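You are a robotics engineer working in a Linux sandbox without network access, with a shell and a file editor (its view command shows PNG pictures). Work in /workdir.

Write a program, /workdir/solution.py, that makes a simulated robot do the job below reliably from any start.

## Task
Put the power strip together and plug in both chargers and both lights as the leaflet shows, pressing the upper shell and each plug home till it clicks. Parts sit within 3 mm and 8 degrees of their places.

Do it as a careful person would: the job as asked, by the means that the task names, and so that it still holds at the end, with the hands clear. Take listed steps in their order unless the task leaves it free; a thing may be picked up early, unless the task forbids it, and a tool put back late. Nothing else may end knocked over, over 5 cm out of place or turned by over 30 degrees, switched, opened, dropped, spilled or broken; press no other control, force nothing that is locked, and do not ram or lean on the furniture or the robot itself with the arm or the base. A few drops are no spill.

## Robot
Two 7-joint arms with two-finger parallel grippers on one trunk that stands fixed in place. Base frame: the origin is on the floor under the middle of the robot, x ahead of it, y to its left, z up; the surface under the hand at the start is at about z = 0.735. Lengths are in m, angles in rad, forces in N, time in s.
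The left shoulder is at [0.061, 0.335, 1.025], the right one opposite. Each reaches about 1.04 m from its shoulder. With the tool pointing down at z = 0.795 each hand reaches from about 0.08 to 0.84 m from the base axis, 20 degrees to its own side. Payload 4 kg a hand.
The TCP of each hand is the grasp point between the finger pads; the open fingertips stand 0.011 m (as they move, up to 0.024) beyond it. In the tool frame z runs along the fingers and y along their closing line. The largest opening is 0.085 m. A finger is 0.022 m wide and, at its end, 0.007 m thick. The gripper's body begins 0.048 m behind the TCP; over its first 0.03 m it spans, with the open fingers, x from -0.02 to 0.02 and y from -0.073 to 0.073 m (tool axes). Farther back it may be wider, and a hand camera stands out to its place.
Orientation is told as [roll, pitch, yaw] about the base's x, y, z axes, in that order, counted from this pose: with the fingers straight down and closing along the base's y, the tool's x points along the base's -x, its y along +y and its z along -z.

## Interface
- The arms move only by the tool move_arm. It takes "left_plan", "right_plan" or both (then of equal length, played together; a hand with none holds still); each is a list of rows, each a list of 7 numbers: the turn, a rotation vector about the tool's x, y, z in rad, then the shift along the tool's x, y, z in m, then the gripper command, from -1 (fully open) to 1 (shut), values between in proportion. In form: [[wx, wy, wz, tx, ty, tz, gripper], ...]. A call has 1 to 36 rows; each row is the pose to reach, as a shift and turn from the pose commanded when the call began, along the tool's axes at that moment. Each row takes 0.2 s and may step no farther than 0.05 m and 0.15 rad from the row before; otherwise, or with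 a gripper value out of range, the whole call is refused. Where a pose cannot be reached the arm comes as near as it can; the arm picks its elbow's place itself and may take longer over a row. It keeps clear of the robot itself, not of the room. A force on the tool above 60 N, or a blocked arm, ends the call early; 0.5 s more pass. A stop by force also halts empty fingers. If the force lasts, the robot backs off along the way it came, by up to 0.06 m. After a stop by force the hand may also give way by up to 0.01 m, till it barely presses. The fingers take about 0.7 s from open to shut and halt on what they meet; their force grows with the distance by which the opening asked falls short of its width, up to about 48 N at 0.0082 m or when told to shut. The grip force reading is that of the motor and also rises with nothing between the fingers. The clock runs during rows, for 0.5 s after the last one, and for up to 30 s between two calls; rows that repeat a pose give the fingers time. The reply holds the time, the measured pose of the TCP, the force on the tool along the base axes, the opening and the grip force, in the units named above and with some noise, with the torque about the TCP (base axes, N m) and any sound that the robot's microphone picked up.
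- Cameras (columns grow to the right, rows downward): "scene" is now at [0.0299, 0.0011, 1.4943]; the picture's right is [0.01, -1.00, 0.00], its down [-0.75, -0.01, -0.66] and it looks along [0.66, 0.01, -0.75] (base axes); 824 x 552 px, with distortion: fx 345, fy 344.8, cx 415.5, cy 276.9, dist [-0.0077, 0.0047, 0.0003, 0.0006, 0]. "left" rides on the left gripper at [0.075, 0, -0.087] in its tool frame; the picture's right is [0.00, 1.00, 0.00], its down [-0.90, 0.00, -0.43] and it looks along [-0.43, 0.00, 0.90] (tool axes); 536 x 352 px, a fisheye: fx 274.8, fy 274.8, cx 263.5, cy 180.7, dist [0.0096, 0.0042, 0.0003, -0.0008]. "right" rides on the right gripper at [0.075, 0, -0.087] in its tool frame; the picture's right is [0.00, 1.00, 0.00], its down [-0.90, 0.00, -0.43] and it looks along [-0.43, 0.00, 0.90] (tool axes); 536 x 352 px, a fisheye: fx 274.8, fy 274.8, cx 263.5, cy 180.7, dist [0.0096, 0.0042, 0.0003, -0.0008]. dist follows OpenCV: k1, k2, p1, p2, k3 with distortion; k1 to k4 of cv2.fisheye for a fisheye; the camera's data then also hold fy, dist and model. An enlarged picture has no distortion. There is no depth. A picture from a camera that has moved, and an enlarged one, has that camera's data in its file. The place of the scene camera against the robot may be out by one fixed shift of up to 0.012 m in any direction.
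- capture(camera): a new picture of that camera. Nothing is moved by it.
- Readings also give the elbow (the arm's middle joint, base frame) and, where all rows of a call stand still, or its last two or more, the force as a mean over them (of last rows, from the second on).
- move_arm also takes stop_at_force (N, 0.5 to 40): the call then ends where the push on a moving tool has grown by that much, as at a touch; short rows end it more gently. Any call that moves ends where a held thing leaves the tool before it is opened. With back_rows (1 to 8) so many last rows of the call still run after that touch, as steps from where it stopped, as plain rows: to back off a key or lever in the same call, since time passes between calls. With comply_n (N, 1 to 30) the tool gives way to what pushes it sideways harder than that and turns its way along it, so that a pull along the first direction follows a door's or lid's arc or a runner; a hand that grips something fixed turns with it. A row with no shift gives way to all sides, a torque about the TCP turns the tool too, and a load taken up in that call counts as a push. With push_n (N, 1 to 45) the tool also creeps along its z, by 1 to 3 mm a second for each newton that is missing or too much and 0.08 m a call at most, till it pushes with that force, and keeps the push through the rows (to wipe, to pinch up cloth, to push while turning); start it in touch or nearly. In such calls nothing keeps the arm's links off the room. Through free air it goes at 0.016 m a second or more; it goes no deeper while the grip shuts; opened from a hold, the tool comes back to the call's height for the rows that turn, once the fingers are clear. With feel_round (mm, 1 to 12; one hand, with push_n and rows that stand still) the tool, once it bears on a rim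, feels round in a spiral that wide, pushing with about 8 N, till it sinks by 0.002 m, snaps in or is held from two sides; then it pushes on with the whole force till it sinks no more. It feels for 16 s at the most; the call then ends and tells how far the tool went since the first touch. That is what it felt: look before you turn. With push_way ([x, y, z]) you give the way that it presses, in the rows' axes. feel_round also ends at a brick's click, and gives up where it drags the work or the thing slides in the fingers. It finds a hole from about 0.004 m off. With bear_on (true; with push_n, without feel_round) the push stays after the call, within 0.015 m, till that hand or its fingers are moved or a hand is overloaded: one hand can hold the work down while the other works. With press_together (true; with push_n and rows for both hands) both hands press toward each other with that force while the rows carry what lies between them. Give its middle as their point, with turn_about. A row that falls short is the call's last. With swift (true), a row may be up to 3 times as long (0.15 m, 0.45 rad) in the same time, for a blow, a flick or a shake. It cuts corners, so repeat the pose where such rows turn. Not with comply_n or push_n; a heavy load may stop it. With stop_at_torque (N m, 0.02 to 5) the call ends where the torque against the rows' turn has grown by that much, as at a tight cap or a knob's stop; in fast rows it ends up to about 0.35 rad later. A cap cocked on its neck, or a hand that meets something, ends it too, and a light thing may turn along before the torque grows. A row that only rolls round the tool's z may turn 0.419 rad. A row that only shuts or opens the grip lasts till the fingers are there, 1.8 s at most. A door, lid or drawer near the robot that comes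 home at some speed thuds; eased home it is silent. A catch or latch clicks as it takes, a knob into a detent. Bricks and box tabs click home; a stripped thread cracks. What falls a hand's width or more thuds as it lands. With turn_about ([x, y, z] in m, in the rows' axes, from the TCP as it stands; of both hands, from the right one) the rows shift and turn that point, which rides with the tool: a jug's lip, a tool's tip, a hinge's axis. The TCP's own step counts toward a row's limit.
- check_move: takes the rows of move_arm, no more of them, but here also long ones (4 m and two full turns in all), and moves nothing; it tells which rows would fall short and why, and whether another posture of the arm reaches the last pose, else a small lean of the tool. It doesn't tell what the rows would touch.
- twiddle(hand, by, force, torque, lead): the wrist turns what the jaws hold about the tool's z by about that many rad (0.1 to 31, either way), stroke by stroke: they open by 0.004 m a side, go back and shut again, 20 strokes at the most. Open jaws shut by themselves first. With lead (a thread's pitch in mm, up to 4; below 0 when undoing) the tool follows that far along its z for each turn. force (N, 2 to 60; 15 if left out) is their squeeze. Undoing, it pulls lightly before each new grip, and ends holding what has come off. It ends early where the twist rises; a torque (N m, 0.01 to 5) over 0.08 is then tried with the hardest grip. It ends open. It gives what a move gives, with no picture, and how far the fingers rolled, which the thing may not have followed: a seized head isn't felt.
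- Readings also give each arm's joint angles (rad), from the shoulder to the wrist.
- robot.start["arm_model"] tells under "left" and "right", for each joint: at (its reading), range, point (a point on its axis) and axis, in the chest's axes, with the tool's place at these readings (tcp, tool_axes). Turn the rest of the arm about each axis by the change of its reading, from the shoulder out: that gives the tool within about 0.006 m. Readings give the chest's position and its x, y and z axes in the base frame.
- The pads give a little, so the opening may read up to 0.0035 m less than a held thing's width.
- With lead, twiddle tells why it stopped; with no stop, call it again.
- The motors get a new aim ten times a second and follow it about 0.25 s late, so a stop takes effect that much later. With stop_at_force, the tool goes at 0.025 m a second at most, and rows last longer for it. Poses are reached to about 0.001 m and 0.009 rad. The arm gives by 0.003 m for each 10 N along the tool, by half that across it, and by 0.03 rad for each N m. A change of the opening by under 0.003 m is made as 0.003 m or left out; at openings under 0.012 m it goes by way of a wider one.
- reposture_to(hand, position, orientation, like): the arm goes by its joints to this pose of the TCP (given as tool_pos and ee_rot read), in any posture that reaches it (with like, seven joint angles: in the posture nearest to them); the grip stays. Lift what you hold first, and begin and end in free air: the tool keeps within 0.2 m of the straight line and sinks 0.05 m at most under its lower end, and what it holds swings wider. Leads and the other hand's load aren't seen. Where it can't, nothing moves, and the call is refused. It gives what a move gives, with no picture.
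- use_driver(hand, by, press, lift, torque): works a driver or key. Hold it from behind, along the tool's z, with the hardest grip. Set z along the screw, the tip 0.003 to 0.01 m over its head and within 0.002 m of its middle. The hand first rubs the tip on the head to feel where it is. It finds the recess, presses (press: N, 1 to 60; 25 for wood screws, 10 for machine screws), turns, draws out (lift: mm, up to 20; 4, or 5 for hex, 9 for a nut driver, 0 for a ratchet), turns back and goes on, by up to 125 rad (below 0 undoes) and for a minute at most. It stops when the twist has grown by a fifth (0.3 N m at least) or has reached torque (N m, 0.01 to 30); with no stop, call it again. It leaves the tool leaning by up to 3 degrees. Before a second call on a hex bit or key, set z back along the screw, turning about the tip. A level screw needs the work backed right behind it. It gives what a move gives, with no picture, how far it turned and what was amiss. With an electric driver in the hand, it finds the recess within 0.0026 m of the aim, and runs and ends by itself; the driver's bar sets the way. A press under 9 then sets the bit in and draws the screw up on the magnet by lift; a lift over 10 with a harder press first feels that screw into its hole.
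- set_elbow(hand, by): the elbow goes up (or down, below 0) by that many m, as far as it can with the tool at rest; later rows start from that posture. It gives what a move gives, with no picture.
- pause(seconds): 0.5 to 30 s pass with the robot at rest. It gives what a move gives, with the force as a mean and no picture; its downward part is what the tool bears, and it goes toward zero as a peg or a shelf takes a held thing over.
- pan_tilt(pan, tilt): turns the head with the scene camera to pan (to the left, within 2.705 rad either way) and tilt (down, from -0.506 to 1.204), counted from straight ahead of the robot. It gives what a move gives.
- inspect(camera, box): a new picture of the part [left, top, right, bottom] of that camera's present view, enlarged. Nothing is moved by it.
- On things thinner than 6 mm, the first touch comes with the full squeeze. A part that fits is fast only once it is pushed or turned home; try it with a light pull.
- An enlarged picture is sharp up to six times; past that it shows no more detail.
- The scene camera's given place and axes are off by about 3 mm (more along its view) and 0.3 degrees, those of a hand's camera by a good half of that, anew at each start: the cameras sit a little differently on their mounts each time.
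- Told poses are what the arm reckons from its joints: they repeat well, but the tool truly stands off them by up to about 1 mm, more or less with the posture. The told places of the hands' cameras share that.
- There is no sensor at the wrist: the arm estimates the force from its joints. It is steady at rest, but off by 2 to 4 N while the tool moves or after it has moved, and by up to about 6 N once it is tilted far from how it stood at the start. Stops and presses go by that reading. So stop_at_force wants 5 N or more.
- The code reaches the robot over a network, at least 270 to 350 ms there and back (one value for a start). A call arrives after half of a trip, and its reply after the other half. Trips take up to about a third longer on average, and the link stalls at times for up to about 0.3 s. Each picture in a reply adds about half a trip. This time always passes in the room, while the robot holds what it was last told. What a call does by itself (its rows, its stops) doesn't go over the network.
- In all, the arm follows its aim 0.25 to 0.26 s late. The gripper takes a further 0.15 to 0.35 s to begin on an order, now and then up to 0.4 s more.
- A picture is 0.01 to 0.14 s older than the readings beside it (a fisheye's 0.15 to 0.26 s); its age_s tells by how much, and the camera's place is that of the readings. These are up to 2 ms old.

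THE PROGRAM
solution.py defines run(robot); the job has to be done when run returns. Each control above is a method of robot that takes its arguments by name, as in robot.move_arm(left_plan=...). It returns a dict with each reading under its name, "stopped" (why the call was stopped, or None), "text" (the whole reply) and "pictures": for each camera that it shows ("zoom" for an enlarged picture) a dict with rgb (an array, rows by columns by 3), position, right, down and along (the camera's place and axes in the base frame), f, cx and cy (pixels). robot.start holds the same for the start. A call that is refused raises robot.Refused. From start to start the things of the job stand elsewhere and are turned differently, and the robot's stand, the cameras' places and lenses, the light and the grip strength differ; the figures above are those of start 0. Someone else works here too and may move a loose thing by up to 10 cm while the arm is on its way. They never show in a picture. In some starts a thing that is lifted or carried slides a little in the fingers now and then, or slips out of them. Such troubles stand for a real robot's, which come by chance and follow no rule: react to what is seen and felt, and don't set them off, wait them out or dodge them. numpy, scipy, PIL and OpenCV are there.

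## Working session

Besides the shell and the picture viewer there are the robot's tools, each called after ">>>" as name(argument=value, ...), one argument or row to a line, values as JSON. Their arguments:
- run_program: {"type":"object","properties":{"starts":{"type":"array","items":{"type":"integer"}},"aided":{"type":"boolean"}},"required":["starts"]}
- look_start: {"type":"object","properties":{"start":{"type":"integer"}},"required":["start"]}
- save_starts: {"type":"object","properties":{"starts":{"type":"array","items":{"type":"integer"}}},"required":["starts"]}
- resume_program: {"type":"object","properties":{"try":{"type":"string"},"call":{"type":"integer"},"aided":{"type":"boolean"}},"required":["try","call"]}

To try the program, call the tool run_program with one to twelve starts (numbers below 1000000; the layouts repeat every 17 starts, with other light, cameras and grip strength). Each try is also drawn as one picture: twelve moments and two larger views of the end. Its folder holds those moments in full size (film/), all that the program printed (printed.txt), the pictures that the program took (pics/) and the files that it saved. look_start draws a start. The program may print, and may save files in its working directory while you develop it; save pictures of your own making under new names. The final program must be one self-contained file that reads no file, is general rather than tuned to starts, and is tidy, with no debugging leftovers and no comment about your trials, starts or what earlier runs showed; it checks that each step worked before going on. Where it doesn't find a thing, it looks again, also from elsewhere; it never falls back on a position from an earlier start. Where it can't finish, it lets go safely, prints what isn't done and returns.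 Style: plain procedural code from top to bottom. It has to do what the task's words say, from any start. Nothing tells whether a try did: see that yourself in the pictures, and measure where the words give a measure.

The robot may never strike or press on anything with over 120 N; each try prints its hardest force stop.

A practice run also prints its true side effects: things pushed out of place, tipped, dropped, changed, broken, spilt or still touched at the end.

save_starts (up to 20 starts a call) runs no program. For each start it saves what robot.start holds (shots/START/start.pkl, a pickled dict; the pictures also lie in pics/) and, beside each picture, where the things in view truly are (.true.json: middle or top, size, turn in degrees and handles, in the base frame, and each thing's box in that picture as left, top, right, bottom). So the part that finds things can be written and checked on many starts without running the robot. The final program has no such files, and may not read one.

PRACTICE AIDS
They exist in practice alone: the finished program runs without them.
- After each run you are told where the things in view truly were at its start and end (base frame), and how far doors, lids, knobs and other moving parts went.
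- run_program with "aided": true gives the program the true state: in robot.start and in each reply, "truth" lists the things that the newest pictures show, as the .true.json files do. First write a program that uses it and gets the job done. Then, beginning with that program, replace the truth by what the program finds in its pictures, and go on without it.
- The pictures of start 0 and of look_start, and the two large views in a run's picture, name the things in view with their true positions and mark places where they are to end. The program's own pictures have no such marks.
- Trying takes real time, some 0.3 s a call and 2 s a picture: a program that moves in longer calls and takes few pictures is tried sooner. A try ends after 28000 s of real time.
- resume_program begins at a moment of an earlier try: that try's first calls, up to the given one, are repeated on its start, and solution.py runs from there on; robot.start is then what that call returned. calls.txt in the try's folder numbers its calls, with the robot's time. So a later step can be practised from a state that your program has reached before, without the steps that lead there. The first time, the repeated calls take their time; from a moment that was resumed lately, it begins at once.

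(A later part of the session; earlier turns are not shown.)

>>> run_program(
  starts=[80,81,82,83,84,85,86,87,88,89,90,91],
  aided=true,
)

```text
start 80: the program ran to its end; ended at 675 s after 299 calls; force stops 0; side effects: none; picture: runs/036_start80/film.png
truly, at the start (base frame, m): brass contact bar middle [0.715, 0.055, 0.751], turned -90.0 degrees; brass contact bar middle [0.775, 0.055, 0.751], turned -90.0 degrees; overload breaker middle [0.58, 0.295, 0.76], turned -84.0 degrees; rocker module middle [0.59, 0.23, 0.761], turned -95.0 degrees; charging module middle [0.67, 0.285, 0.759], turned -86.0 degrees; socket insert middle [0.76, 0.28, 0.759], turned -87.0 degrees; socket insert middle [0.75, 0.2, 0.759], turned -96.0 degrees; socket insert middle [0.66, -0.314, 0.759], turned -82.0 degrees; upper shell middle [0.67, 0.365, 0.759], turned 0.0 degrees; green travel charger middle [0.796, -0.244, 0.756], turned -95.0 degrees; pink travel charger middle [0.714, -0.31, 0.756], turned -50.0 degrees; orange night light middle [0.668, -0.23, 0.759], turned 5.0 degrees; purple stick lamp middle [0.75, -0.095, 0.777], turned -90.0 degrees; lower shell middle [0.61, 0.04, 0.75], turned -90.0 degrees; blue work board middle [0.67, 0.04, 0.748], turned -90.0 degrees; teal pyjama shorts middle [0.731, 0.125, 0.635], its own corners (two of the hem, then the upper outer ends) [[0.49, 0.44, 0.639], [0.497, -0.195, 0.639], [0.975, -0.07, 0.639], [0.97, 0.323, 0.644]], the middle of its top edge [0.973, 0.128, 0.635], 100% lying open
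truly, at the end (base frame, m): brass contact bar middle [0.6, 0.028, 0.755], turned -90.0 degrees; brass contact bar middle [0.619, 0.028, 0.755], turned -90.0 degrees; overload breaker middle [0.61, 0.143, 0.764], turned -90.0 degrees; rocker module middle [0.609, 0.116, 0.765], turned -90.0 degrees; charging module middle [0.61, -0.069, 0.763], turned -90.0 degrees; socket insert middle [0.61, 0.076, 0.763], turned -90.0 degrees; socket insert middle [0.61, 0.027, 0.763], turned -90.0 degrees; socket insert middle [0.611, -0.02, 0.763], turned -90.0 degrees; upper shell middle [0.61, 0.039, 0.763], turned -90.0 degrees; green travel charger middle [0.611, 0.075, 0.791], turned 90.0 degrees; pink travel charger middle [0.611, 0.027, 0.791], turned -90.0 degrees; orange night light middle [0.611, -0.021, 0.793], turned -90.0 degrees; purple stick lamp middle [0.61, -0.069, 0.798], turned -90.0 degrees
The power strip is together and all four plugs have clicked home.

start 81: the program ran to its end; ended at 598 s after 283 calls; force stops 0; side effects: none; picture: runs/036_start81/film.png
truly, at the start (base frame, m): brass contact bar middle [0.715, 0.055, 0.751], turned -90.0 degrees; brass contact bar middle [0.775, 0.055, 0.751], turned -90.0 degrees; overload breaker middle [0.58, 0.295, 0.76], turned -84.0 degrees; rocker module middle [0.59, 0.23, 0.761], turned -95.0 degrees; charging module middle [0.67, 0.285, 0.759], turned -86.0 degrees; socket insert middle [0.76, 0.28, 0.759], turned -87.0 degrees; socket insert middle [0.75, 0.2, 0.759], turned -96.0 degrees; socket insert middle [0.626, -0.271, 0.759], turned 179.0 degrees; upper shell middle [0.67, 0.365, 0.759], turned 0.0 degrees; green travel charger middle [0.75, -0.22, 0.773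], turned -90.0 degrees; pink travel charger middle [0.558, -0.235, 0.756], turned -58.0 degrees; orange night light middle [0.8, -0.254, 0.759], turned -163.0 degrees; purple stick lamp middle [0.75, -0.095, 0.777], turned -90.0 degrees; lower shell middle [0.61, 0.04, 0.75], turned -90.0 degrees; blue work board middle [0.67, 0.04, 0.748], turned -90.0 degrees
truly, at the end (base frame, m): brass contact bar middle [0.601, 0.029, 0.755], turned -90.0 degrees; brass contact bar middle [0.62, 0.029, 0.755], turned -90.0 degrees; overload breaker middle [0.611, 0.145, 0.764], turned -90.0 degrees; rocker module middle [0.611, 0.118, 0.765], turned -90.0 degrees; charging module middle [0.609, -0.068, 0.763], turned -90.0 degrees; socket insert middle [0.611, 0.077, 0.763], turned -90.0 degrees; socket insert middle [0.61, 0.029, 0.763], turned -90.0 degrees; socket insert middle [0.61, -0.019, 0.763], turned -90.0 degrees; upper shell middle [0.61, 0.041, 0.763], turned -90.0 degrees; green travel charger middle [0.612, 0.077, 0.791], turned -90.0 degrees; pink travel charger middle [0.611, 0.029, 0.791], turned -90.0 degrees; orange night light middle [0.611, -0.019, 0.793], turned -90.0 degrees; purple stick lamp middle [0.609, -0.068, 0.798], turned -90.0 degrees
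The power strip is together and all four plugs have clicked home.

start 82: the program ran to its end; ended at 676 s after 302 calls; force stops 0; side effects: none; picture: runs/036_start82/film.png
truly, at the start (base frame, m): brass contact bar middle [0.715, 0.055, 0.751], turned -90.0 degrees; brass contact bar middle [0.775, 0.055, 0.751], turned -90.0 degrees; overload breaker middle [0.58, 0.295, 0.76], turned -84.0 degrees; rocker module middle [0.59, 0.23, 0.761], turned -95.0 degrees; charging module middle [0.67, 0.285, 0.759], turned -86.0 degrees; socket insert middle [0.76, 0.28, 0.759], turned -87.0 degrees; socket insert middle [0.75, 0.2, 0.759], turned -96.0 degrees; socket insert middle [0.532, -0.238, 0.759], turned -18.0 degrees; upper shell middle [0.67, 0.365, 0.759], turned 0.0 degrees; green travel charger middle [0.7, -0.255, 0.756], turned 37.0 degrees; pink travel charger middle [0.827, -0.264, 0.755], turned 0.0 degrees; orange night light middle [0.643, -0.28, 0.759], turned 123.0 degrees; purple stick lamp middle [0.75, -0.095, 0.777], turned -90.0 degrees; lower shell middle [0.61, 0.04, 0.75], turned -90.0 degrees; blue work board middle [0.67, 0.04, 0.748], turned -90.0 degrees; teal pyjama shorts middle [0.731, 0.135, 0.635], its own corners (two of the hem, then the upper outer ends) [[0.494, 0.453, 0.639], [0.491, -0.182, 0.639], [0.971, -0.065, 0.639], [0.973, 0.328, 0.644]], the middle of its top edge [0.972, 0.133, 0.635], 100% lying open
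truly, at the end (base frame, m): brass contact bar middle [0.6, 0.028, 0.755], turned -90.0 degrees; brass contact bar middle [0.619, 0.028, 0.755], turned -90.0 degrees; overload breaker middle [0.61, 0.144, 0.764], turned -90.0 degrees; rocker module middle [0.609, 0.117, 0.765], turned -90.0 degrees; charging module middle [0.609, -0.068, 0.763], turned -90.0 degrees; socket insert middle [0.61, 0.076, 0.763], turned -90.0 degrees; socket insert middle [0.61, 0.028, 0.763], turned -90.0 degrees; socket insert middle [0.609, -0.02, 0.763], turned -90.0 degrees; upper shell middle [0.609, 0.04, 0.763], turned -90.0 degrees; green travel charger middle [0.61, 0.076, 0.791], turned 90.0 degrees; pink travel charger middle [0.611, 0.028, 0.791], turned -90.0 degrees; orange night light middle [0.61, -0.02, 0.793], turned -90.0 degrees; purple stick lamp middle [0.609, -0.068, 0.797], turned -90.0 degrees
The power strip is together and all four plugs have clicked home.

start 83: the program ran to its end; ended at 602 s after 282 calls; force stops 0; side effects: none; picture: runs/036_start83/film.png
truly, at the start (base frame, m): brass contact bar middle [0.715, 0.055, 0.751], turned -90.0 degrees; brass contact bar middle [0.775, 0.055, 0.751], turned -90.0 degrees; overload breaker middle [0.58, 0.295, 0.76], turned -84.0 degrees; rocker module middle [0.59, 0.23, 0.761], turned -95.0 degrees; charging module middle [0.67, 0.285, 0.759], turned -86.0 degrees; socket insert middle [0.76, 0.28, 0.759], turned -87.0 degrees; socket insert middle [0.75, 0.2, 0.759], turned -96.0 degrees; socket insert middle [0.61, -0.175, 0.759], turned -82.0 degrees; upper shell middle [0.67, 0.365, 0.759], turned 0.0 degrees; green travel charger middle [0.552, -0.255, 0.756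], turned -89.0 degrees; pink travel charger middle [0.604, -0.255, 0.756], turned 148.0 degrees; orange night light middle [0.852, -0.263, 0.75], turned -117.0 degrees; purple stick lamp middle [0.75, -0.095, 0.777], turned -90.0 degrees; lower shell middle [0.61, 0.04, 0.75], turned -90.0 degrees; blue work board middle [0.67, 0.04, 0.748], turned -90.0 degrees
truly, at the end (base frame, m): brass contact bar middle [0.6, 0.029, 0.755], turned -90.0 degrees; brass contact bar middle [0.62, 0.028, 0.755], turned -90.0 degrees; overload breaker middle [0.611, 0.145, 0.764], turned -90.0 degrees; rocker module middle [0.61, 0.118, 0.765], turned -90.0 degrees; charging module middle [0.609, -0.067, 0.763], turned -90.0 degrees; socket insert middle [0.611, 0.077, 0.763], turned -90.0 degrees; socket insert middle [0.611, 0.029, 0.763], turned -90.0 degrees; socket insert middle [0.61, -0.019, 0.763], turned -90.0 degrees; upper shell middle [0.61, 0.041, 0.763], turned -90.0 degrees; green travel charger middle [0.611, 0.077, 0.791], turned -90.0 degrees; pink travel charger middle [0.611, 0.029, 0.791], turned -90.0 degrees; orange night light middle [0.611, -0.019, 0.793], turned -90.0 degrees; purple stick lamp middle [0.61, -0.067, 0.798], turned -90.0 degrees
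The power strip is together and all four plugs have clicked home.

start 84: the program ran to its end; ended at 665 s after 291 calls; force stops 0; side effects: none; picture: runs/036_start84/film.png
truly, at the start (base frame, m): brass contact bar middle [0.715, 0.005, 0.751], turned -90.0 degrees; brass contact bar middle [0.775, 0.005, 0.751], turned -90.0 degrees; overload breaker middle [0.58, 0.245, 0.76], turned -84.0 degrees; rocker module middle [0.59, 0.18, 0.761], turned -95.0 degrees; charging module middle [0.67, 0.235, 0.759], turned -86.0 degrees; socket insert middle [0.76, 0.23, 0.759], turned -87.0 degrees; socket insert middle [0.75, 0.15, 0.759], turned -96.0 degrees; socket insert middle [0.675, -0.369, 0.759], turned -139.0 degrees; upper shell middle [0.67, 0.315, 0.759], turned 0.0 degrees; green travel charger middle [0.656, -0.31, 0.756], turned -39.0 degrees; pink travel charger middle [0.769, -0.42, 0.747], turned 99.0 degrees; orange night light middle [0.799, -0.32, 0.759], turned -97.0 degrees; purple stick lamp middle [0.75, -0.145, 0.777], turned -90.0 degrees; lower shell middle [0.61, -0.01, 0.75], turned -90.0 degrees; blue work board middle [0.67, -0.01, 0.748], turned -90.0 degrees; teal pyjama shorts middle [0.735, 0.068, 0.635], its own corners (two of the hem, then the upper outer ends) [[0.496, 0.385, 0.639], [0.498, -0.25, 0.639], [0.977, -0.129, 0.639], [0.975, 0.264, 0.644]], the middle of its top edge [0.976, 0.069, 0.635], 100% lying open
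truly, at the end (base frame, m): brass contact bar middle [0.601, -0.022, 0.755], turned -90.0 degrees; brass contact bar middle [0.62, -0.022, 0.755], turned -90.0 degrees; overload breaker middle [0.611, 0.094, 0.764], turned -90.0 degrees; rocker module middle [0.61, 0.067, 0.765], turned -90.0 degrees; charging module middle [0.61, -0.118, 0.763], turned -90.0 degrees; socket insert middle [0.611, 0.026, 0.763], turned -90.0 degrees; socket insert middle [0.611, -0.022, 0.763], turned -90.0 degrees; socket insert middle [0.611, -0.07, 0.763], turned -90.0 degrees; upper shell middle [0.611, -0.01, 0.763], turned -90.0 degrees; green travel charger middle [0.612, 0.026, 0.791], turned -90.0 degrees; pink travel charger middle [0.612, -0.022, 0.791], turned -90.0 degrees; orange night light middle [0.611, -0.07, 0.792], turned -90.0 degrees; purple stick lamp middle [0.611, -0.118, 0.798], turned -90.0 degrees
The power strip is together and all four plugs have clicked home.

start 85: the program ran to its end; ended at 716 s after 319 calls; force stops 0; side effects: none; picture: runs/036_start85/film.png
truly, at the start (base frame, m): brass contact bar middle [0.715, 0.005, 0.751], turned -90.0 degrees; brass contact bar middle [0.775, 0.005, 0.751], turned -90.0 degrees; overload breaker middle [0.58, 0.245, 0.76], turned -84.0 degrees; rocker module middle [0.59, 0.18, 0.761], turned -95.0 degrees; charging module middle [0.67, 0.235, 0.759], turned -86.0 degrees; socket insert middle [0.76, 0.23, 0.759], turned -87.0 degrees; socket insert middle [0.75, 0.15, 0.759], turned -96.0 degrees; socket insert middle [0.61, -0.225, 0.759], turned -82.0 degrees; upper shell middle [0.67, 0.315, 0.759], turned 0.0 degrees; green travel charger middle [0.685,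 -0.337, 0.756], turned -138.0 degrees; pink travel charger middle [0.773, -0.396, 0.752], turned -90.0 degrees; orange night light middle [0.625, -0.299, 0.759], turned -82.0 degrees; purple stick lamp middle [0.75, -0.145, 0.777], turned -90.0 degrees; lower shell middle [0.61, -0.01, 0.75], turned -90.0 degrees; blue work board middle [0.67, -0.01, 0.748], turned -90.0 degrees
truly, at the end (base frame, m): brass contact bar middle [0.601, -0.022, 0.755], turned -90.0 degrees; brass contact bar middle [0.62, -0.022, 0.755], turned -90.0 degrees; overload breaker middle [0.61, 0.094, 0.764], turned -90.0 degrees; rocker module middle [0.61, 0.067, 0.765], turned -90.0 degrees; charging module middle [0.61, -0.118, 0.763], turned -90.0 degrees; socket insert middle [0.611, 0.026, 0.763], turned -90.0 degrees; socket insert middle [0.611, -0.022, 0.763], turned -90.0 degrees; socket insert middle [0.611, -0.069, 0.763], turned -90.0 degrees; upper shell middle [0.61, -0.01, 0.763], turned -90.0 degrees; green travel charger middle [0.611, 0.026, 0.791], turned 90.0 degrees; pink travel charger middle [0.611, -0.022, 0.791], turned -90.0 degrees; orange night light middle [0.612, -0.07, 0.793], turned -90.0 degrees; purple stick lamp middle [0.611, -0.118, 0.798], turned -89.0 degrees
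Trouble: the contact bar slipped out of the fingers
The power strip is together and all four plugs have clicked home.

start 86: the program ran to its end; ended at 706 s after 320 calls; force stops 0; side effects: none; picture: runs/036_start86/film.png
truly, at the start (base frame, m): brass contact bar middle [0.715, 0.155, 0.751], turned -90.0 degrees; brass contact bar middle [0.775, 0.155, 0.751], turned -90.0 degrees; overload breaker middle [0.58, 0.395, 0.76], turned -84.0 degrees; rocker module middle [0.59, 0.33, 0.761], turned -95.0 degrees; charging module middle [0.67, 0.385, 0.759], turned -86.0 degrees; socket insert middle [0.76, 0.38, 0.759], turned -87.0 degrees; socket insert middle [0.75, 0.3, 0.759], turned -96.0 degrees; socket insert middle [0.603, -0.155, 0.759], turned 118.0 degrees; upper shell middle [0.67, 0.465, 0.759], turned 0.0 degrees; green travel charger middle [0.78, -0.273, 0.747], turned 8.0 degrees; pink travel charger middle [0.74, -0.223, 0.756], turned -96.0 degrees; orange night light middle [0.798, -0.137, 0.759], turned -123.0 degrees; purple stick lamp middle [0.75, 0.005, 0.777], turned -90.0 degrees; lower shell middle [0.61, 0.14, 0.75], turned -90.0 degrees; blue work board middle [0.67, 0.14, 0.748], turned -90.0 degrees
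truly, at the end (base frame, m): brass contact bar middle [0.6, 0.126, 0.755], turned -90.0 degrees; brass contact bar middle [0.62, 0.127, 0.755], turned -90.0 degrees; overload breaker middle [0.61, 0.243, 0.764], turned -90.0 degrees; rocker module middle [0.609, 0.216, 0.765], turned -90.0 degrees; charging module middle [0.609, 0.031, 0.763], turned -90.0 degrees; socket insert middle [0.61, 0.175, 0.763], turned -90.0 degrees; socket insert middle [0.61, 0.127, 0.763], turned -90.0 degrees; socket insert middle [0.61, 0.079, 0.763], turned 90.0 degrees; upper shell middle [0.61, 0.139, 0.763], turned -90.0 degrees; green travel charger middle [0.611, 0.175, 0.791], turned 90.0 degrees; pink travel charger middle [0.611, 0.127, 0.792], turned -90.0 degrees; orange night light middle [0.611, 0.079, 0.793], turned -90.0 degrees; purple stick lamp middle [0.61, 0.031, 0.798], turned -90.0 degrees
Trouble: the rocker module isn't where it was
The power strip is together and all four plugs have clicked home.

start 87: the program ran to its end; ended at 673 s after 299 calls; force stops 0; side effects: none; picture: runs/036_start87/film.png
truly, at the start (base frame, m): brass contact bar middle [0.715, 0.055, 0.751], turned -90.0 degrees; brass contact bar middle [0.775, 0.055, 0.751], turned -90.0 degrees; overload breaker middle [0.58, 0.295, 0.76], turned -84.0 degrees; rocker module middle [0.59, 0.23, 0.761], turned -95.0 degrees; charging module middle [0.67, 0.285, 0.759], turned -86.0 degrees; socket insert middle [0.76, 0.28, 0.759], turned -87.0 degrees; socket insert middle [0.75, 0.2, 0.759], turned -96.0 degrees; socket insert middle [0.628, -0.292, 0.759], turned 28.0 degrees; upper shell middle [0.67, 0.365, 0.759], turned 0.0 degrees; green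 travel charger middle [0.877, -0.3, 0.747], turned -65.0 degrees; pink travel charger middle [0.802, -0.352, 0.747], turned -39.0 degrees; orange night light middle [0.549, -0.25, 0.759], turned 118.0 degrees; purple stick lamp middle [0.75, -0.095, 0.777], turned -90.0 degrees; lower shell middle [0.61, 0.04, 0.75], turned -90.0 degrees; blue work board middle [0.67, 0.04, 0.748], turned -90.0 degrees
truly, at the end (base frame, m): brass contact bar middle [0.601, 0.028, 0.755], turned -90.0 degrees; brass contact bar middle [0.619, 0.028, 0.755], turned -90.0 degrees; overload breaker middle [0.61, 0.144, 0.764], turned -90.0 degrees; rocker module middle [0.61, 0.117, 0.765], turned -90.0 degrees; charging module middle [0.61, -0.068, 0.763], turned -90.0 degrees; socket insert middle [0.61, 0.076, 0.763], turned -90.0 degrees; socket insert middle [0.611, 0.028, 0.763], turned -90.0 degrees; socket insert middle [0.611, -0.02, 0.763], turned 90.0 degrees; upper shell middle [0.61, 0.04, 0.763], turned -90.0 degrees; green travel charger middle [0.611, 0.076, 0.791], turned -90.0 degrees; pink travel charger middle [0.611, 0.028, 0.791], turned -90.0 degrees; orange night light middle [0.611, -0.02, 0.793], turned -90.0 degrees; purple stick lamp middle [0.61, -0.068, 0.797], turned -90.0 degrees
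Trouble: the rocker module isn't where it was
The power strip is together and all four plugs have clicked home.

start 88: the program ran to its end; ended at 683 s after 299 calls; force stops 0; side effects: none; picture: runs/036_start88/film.png
truly, at the start (base frame, m): brass contact bar middle [0.715, 0.105, 0.751], turned -90.0 degrees; brass contact bar middle [0.775, 0.105, 0.751], turned -90.0 degrees; overload breaker middle [0.58, 0.345, 0.76], turned -84.0 degrees; rocker module middle [0.59, 0.28, 0.761], turned -95.0 degrees; charging module middle [0.67, 0.335, 0.759], turned -86.0 degrees; socket insert middle [0.76, 0.33, 0.759], turned -87.0 degrees; socket insert middle [0.75, 0.25, 0.759], turned -96.0 degrees; socket insert middle [0.823, -0.227, 0.754], turned -57.0 degrees; upper shell middle [0.67, 0.415, 0.759], turned 0.0 degrees; green travel charger middle [0.75, -0.17, 0.773], turned -90.0 degrees; pink travel charger middle [0.597, -0.23, 0.756], turned 33.0 degrees; orange night light middle [0.686, -0.254, 0.759], turned -31.0 degrees; purple stick lamp middle [0.75, -0.045, 0.777], turned -90.0 degrees; lower shell middle [0.61, 0.09, 0.75], turned -90.0 degrees; blue work board middle [0.67, 0.09, 0.748], turned -90.0 degrees
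truly, at the end (base frame, m): brass contact bar middle [0.6, 0.079, 0.755], turned -90.0 degrees; brass contact bar middle [0.619, 0.079, 0.755], turned -90.0 degrees; overload breaker middle [0.61, 0.195, 0.764], turned -90.0 degrees; rocker module middle [0.609, 0.168, 0.765], turned -90.0 degrees; charging module middle [0.609, -0.018, 0.763], turned -90.0 degrees; socket insert middle [0.61, 0.126, 0.763], turned -90.0 degrees; socket insert middle [0.61, 0.078, 0.763], turned -90.0 degrees; socket insert middle [0.61, 0.031, 0.763], turned 90.0 degrees; upper shell middle [0.61, 0.09, 0.763], turned -90.0 degrees; green travel charger middle [0.611, 0.126, 0.791], turned -90.0 degrees; pink travel charger middle [0.61, 0.078, 0.791], turned -90.0 degrees; orange night light middle [0.61, 0.03, 0.793], turned -90.0 degrees; purple stick lamp middle [0.609, -0.018, 0.797], turned -90.0 degrees
The power strip is together and all four plugs have clicked home.

start 89: the program ran to its end; ended at 672 s after 297 calls; force stops 0; side effects: none; picture: runs/036_start89/film.png
truly, at the start (base frame, m): brass contact bar middle [0.715, 0.155, 0.751], turned -90.0 degrees; brass contact bar middle [0.775, 0.155, 0.751], turned -90.0 degrees; overload breaker middle [0.58, 0.395, 0.76], turned -84.0 degrees; rocker module middle [0.59, 0.33, 0.761], turned -95.0 degrees; charging module middle [0.67, 0.385, 0.759], turned -86.0 degrees; socket insert middle [0.76, 0.38, 0.759], turned -87.0 degrees; socket insert middle [0.75, 0.3, 0.759], turned -96.0 degrees; socket insert middle [0.61, -0.075, 0.759], turned -82.0 degrees; upper shell middle [0.67, 0.465, 0.759], turned 0.0 degrees; green travel charger middle [0.775, -0.256, 0.75],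 turned -90.0 degrees; pink travel charger middle [0.837, -0.192, 0.753], turned 0.0 degrees; orange night light middle [0.622, -0.161, 0.759], turned -28.0 degrees; purple stick lamp middle [0.75, 0.005, 0.777], turned -90.0 degrees; lower shell middle [0.61, 0.14, 0.75], turned -90.0 degrees; blue work board middle [0.67, 0.14, 0.748], turned -90.0 degrees
truly, at the end (base frame, m): brass contact bar middle [0.601, 0.128, 0.755], turned -90.0 degrees; brass contact bar middle [0.62, 0.128, 0.755], turned -90.0 degrees; overload breaker middle [0.611, 0.245, 0.764], turned -90.0 degrees; rocker module middle [0.61, 0.217, 0.765], turned -90.0 degrees; charging module middle [0.61, 0.032, 0.763], turned -90.0 degrees; socket insert middle [0.611, 0.176, 0.763], turned -90.0 degrees; socket insert middle [0.611, 0.128, 0.763], turned -90.0 degrees; socket insert middle [0.611, 0.081, 0.763], turned -90.0 degrees; upper shell middle [0.61, 0.14, 0.763], turned -90.0 degrees; green travel charger middle [0.611, 0.176, 0.791], turned -90.0 degrees; pink travel charger middle [0.611, 0.128, 0.791], turned -90.0 degrees; orange night light middle [0.611, 0.08, 0.793], turned -90.0 degrees; purple stick lamp middle [0.61, 0.032, 0.798], turned -90.0 degrees
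The power strip is together and all four plugs have clicked home.

start 90: the program ran to its end; ended at 592 s after 274 calls; force stops 0; side effects: none; picture: runs/036_start90/film.png
truly, at the start (base frame, m): brass contact bar middle [0.715, 0.055, 0.751], turned -90.0 degrees; brass contact bar middle [0.775, 0.055, 0.751], turned -90.0 degrees; overload breaker middle [0.58, 0.295, 0.76], turned -84.0 degrees; rocker module middle [0.59, 0.23, 0.761], turned -95.0 degrees; charging module middle [0.67, 0.285, 0.759], turned -86.0 degrees; socket insert middle [0.76, 0.28, 0.759], turned -87.0 degrees; socket insert middle [0.75, 0.2, 0.759], turned -96.0 degrees; socket insert middle [0.579, -0.259, 0.759], turned -12.0 degrees; upper shell middle [0.67, 0.365, 0.759], turned 0.0 degrees; green travel charger middle [0.65, -0.246, 0.756], turned -71.0 degrees; pink travel charger middle [0.861, -0.218, 0.747], turned -86.0 degrees; orange night light middle [0.733, -0.246, 0.775], turned 42.0 degrees; purple stick lamp middle [0.75, -0.095, 0.777], turned -90.0 degrees; lower shell middle [0.61, 0.04, 0.75], turned -90.0 degrees; blue work board middle [0.67, 0.04, 0.748], turned -90.0 degrees
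truly, at the end (base frame, m): brass contact bar middle [0.6, 0.027, 0.755], turned -90.0 degrees; brass contact bar middle [0.619, 0.028, 0.755], turned -90.0 degrees; overload breaker middle [0.61, 0.144, 0.764], turned -90.0 degrees; rocker module middle [0.609, 0.117, 0.765], turned -89.0 degrees; charging module middle [0.609, -0.068, 0.763], turned -90.0 degrees; socket insert middle [0.609, 0.076, 0.763], turned -90.0 degrees; socket insert middle [0.61, 0.028, 0.763], turned -90.0 degrees; socket insert middle [0.61, -0.02, 0.763], turned 90.0 degrees; upper shell middle [0.609, 0.04, 0.763], turned -90.0 degrees; green travel charger middle [0.61, 0.076, 0.792], turned -90.0 degrees; pink travel charger middle [0.61, 0.028, 0.791], turned -90.0 degrees; orange night light middle [0.611, -0.02, 0.793], turned 90.0 degrees; purple stick lamp middle [0.609, -0.068, 0.798], turned -90.0 degrees
The power strip is together and all four plugs have clicked home.

start 91: the program ran to its end; ended at 699 s after 318 calls; force stops 0; side effects: none; picture: runs/036_start91/film.png
truly, at the start (base frame, m): brass contact bar middle [0.715, 0.005, 0.751], turned -90.0 degrees; brass contact bar middle [0.775, 0.005, 0.751], turned -90.0 degrees; overload breaker middle [0.58, 0.245, 0.76], turned -84.0 degrees; rocker module middle [0.59, 0.18, 0.761], turned -95.0 degrees; charging module middle [0.67, 0.235, 0.759], turned -86.0 degrees; socket insert middle [0.76, 0.23, 0.759], turned -87.0 degrees; socket insert middle [0.75, 0.15, 0.759], turned -96.0 degrees; socket insert middle [0.863, -0.413, 0.75], turned 130.0 degrees; upper shell middle [0.67, 0.315, 0.759], turned 0.0 degrees; green travel charger middle [0.688, -0.299, 0.756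], turned -49.0 degrees; pink travel charger middle [0.845, -0.277, 0.75], turned 1.0 degrees; orange night light middle [0.654, -0.359, 0.759], turned 103.0 degrees; purple stick lamp middle [0.75, -0.145, 0.777], turned -90.0 degrees; lower shell middle [0.61, -0.01, 0.75], turned -90.0 degrees; blue work board middle [0.67, -0.01, 0.748], turned -90.0 degrees
truly, at the end (base frame, m): brass contact bar middle [0.6, -0.023, 0.755], turned -90.0 degrees; brass contact bar middle [0.62, -0.023, 0.755], turned -90.0 degrees; overload breaker middle [0.61, 0.093, 0.764], turned -90.0 degrees; rocker module middle [0.609, 0.066, 0.765], turned -90.0 degrees; charging module middle [0.61, -0.119, 0.763], turned -90.0 degrees; socket insert middle [0.61, 0.025, 0.763], turned -90.0 degrees; socket insert middle [0.61, -0.023, 0.763], turned -90.0 degrees; socket insert middle [0.61, -0.071, 0.763], turned 90.0 degrees; upper shell middle [0.61, -0.011, 0.763], turned -90.0 degrees; green travel charger middle [0.611, 0.025, 0.791], turned 90.0 degrees; pink travel charger middle [0.611, -0.023, 0.791], turned -90.0 degrees; orange night light middle [0.611, -0.071, 0.793], turned -90.0 degrees; purple stick lamp middle [0.61, -0.119, 0.798], turned -90.0 degrees
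Trouble: the rocker module isn't where it was
Trouble: the socket insert isn't home
The power strip is together and all four plugs have clicked home.
```

```bash
cd /workdir && cat build.sh && ./build.sh final && wc solution.py && grep -n -i -E "debug|truth|open\(|imwrite|pickle|\.save\(" solution.py; python3 -c "import ast;ast.parse(open('solution.py').read())" && python3 -m pyflakes solution.py
```

```text
#!/bin/bash
# build.sh [final | extra files...]
cd /workdir
if [ "$1" = final ]; then cat src/*.py > solution.py; else cat src/*.py dev/debug.py "$@" > solution.py; fi
python3 -c "import ast,sys; ast.parse(open('solution.py').read())" && python3 -m pyflakes solution.py 2>/dev/null | head
  2028  12719 103031 solution.py
python3.13: No module named pyflakes
```

```bash
cd /workdir && ls && ls runs 2>/dev/null | tail -15; df -h . | tail -1
```

```text
build.sh
dev
pics
resume.sh
runs
shots
solution.py
src
start0
034_start79
035_start77
035_start78
036_start80
036_start81
036_start82
036_start83
036_start84
036_start85
036_start86
036_start87
036_start88
036_start89
036_start90
036_start91
/dev/vda        252G  2.3G   79G   3% /
```

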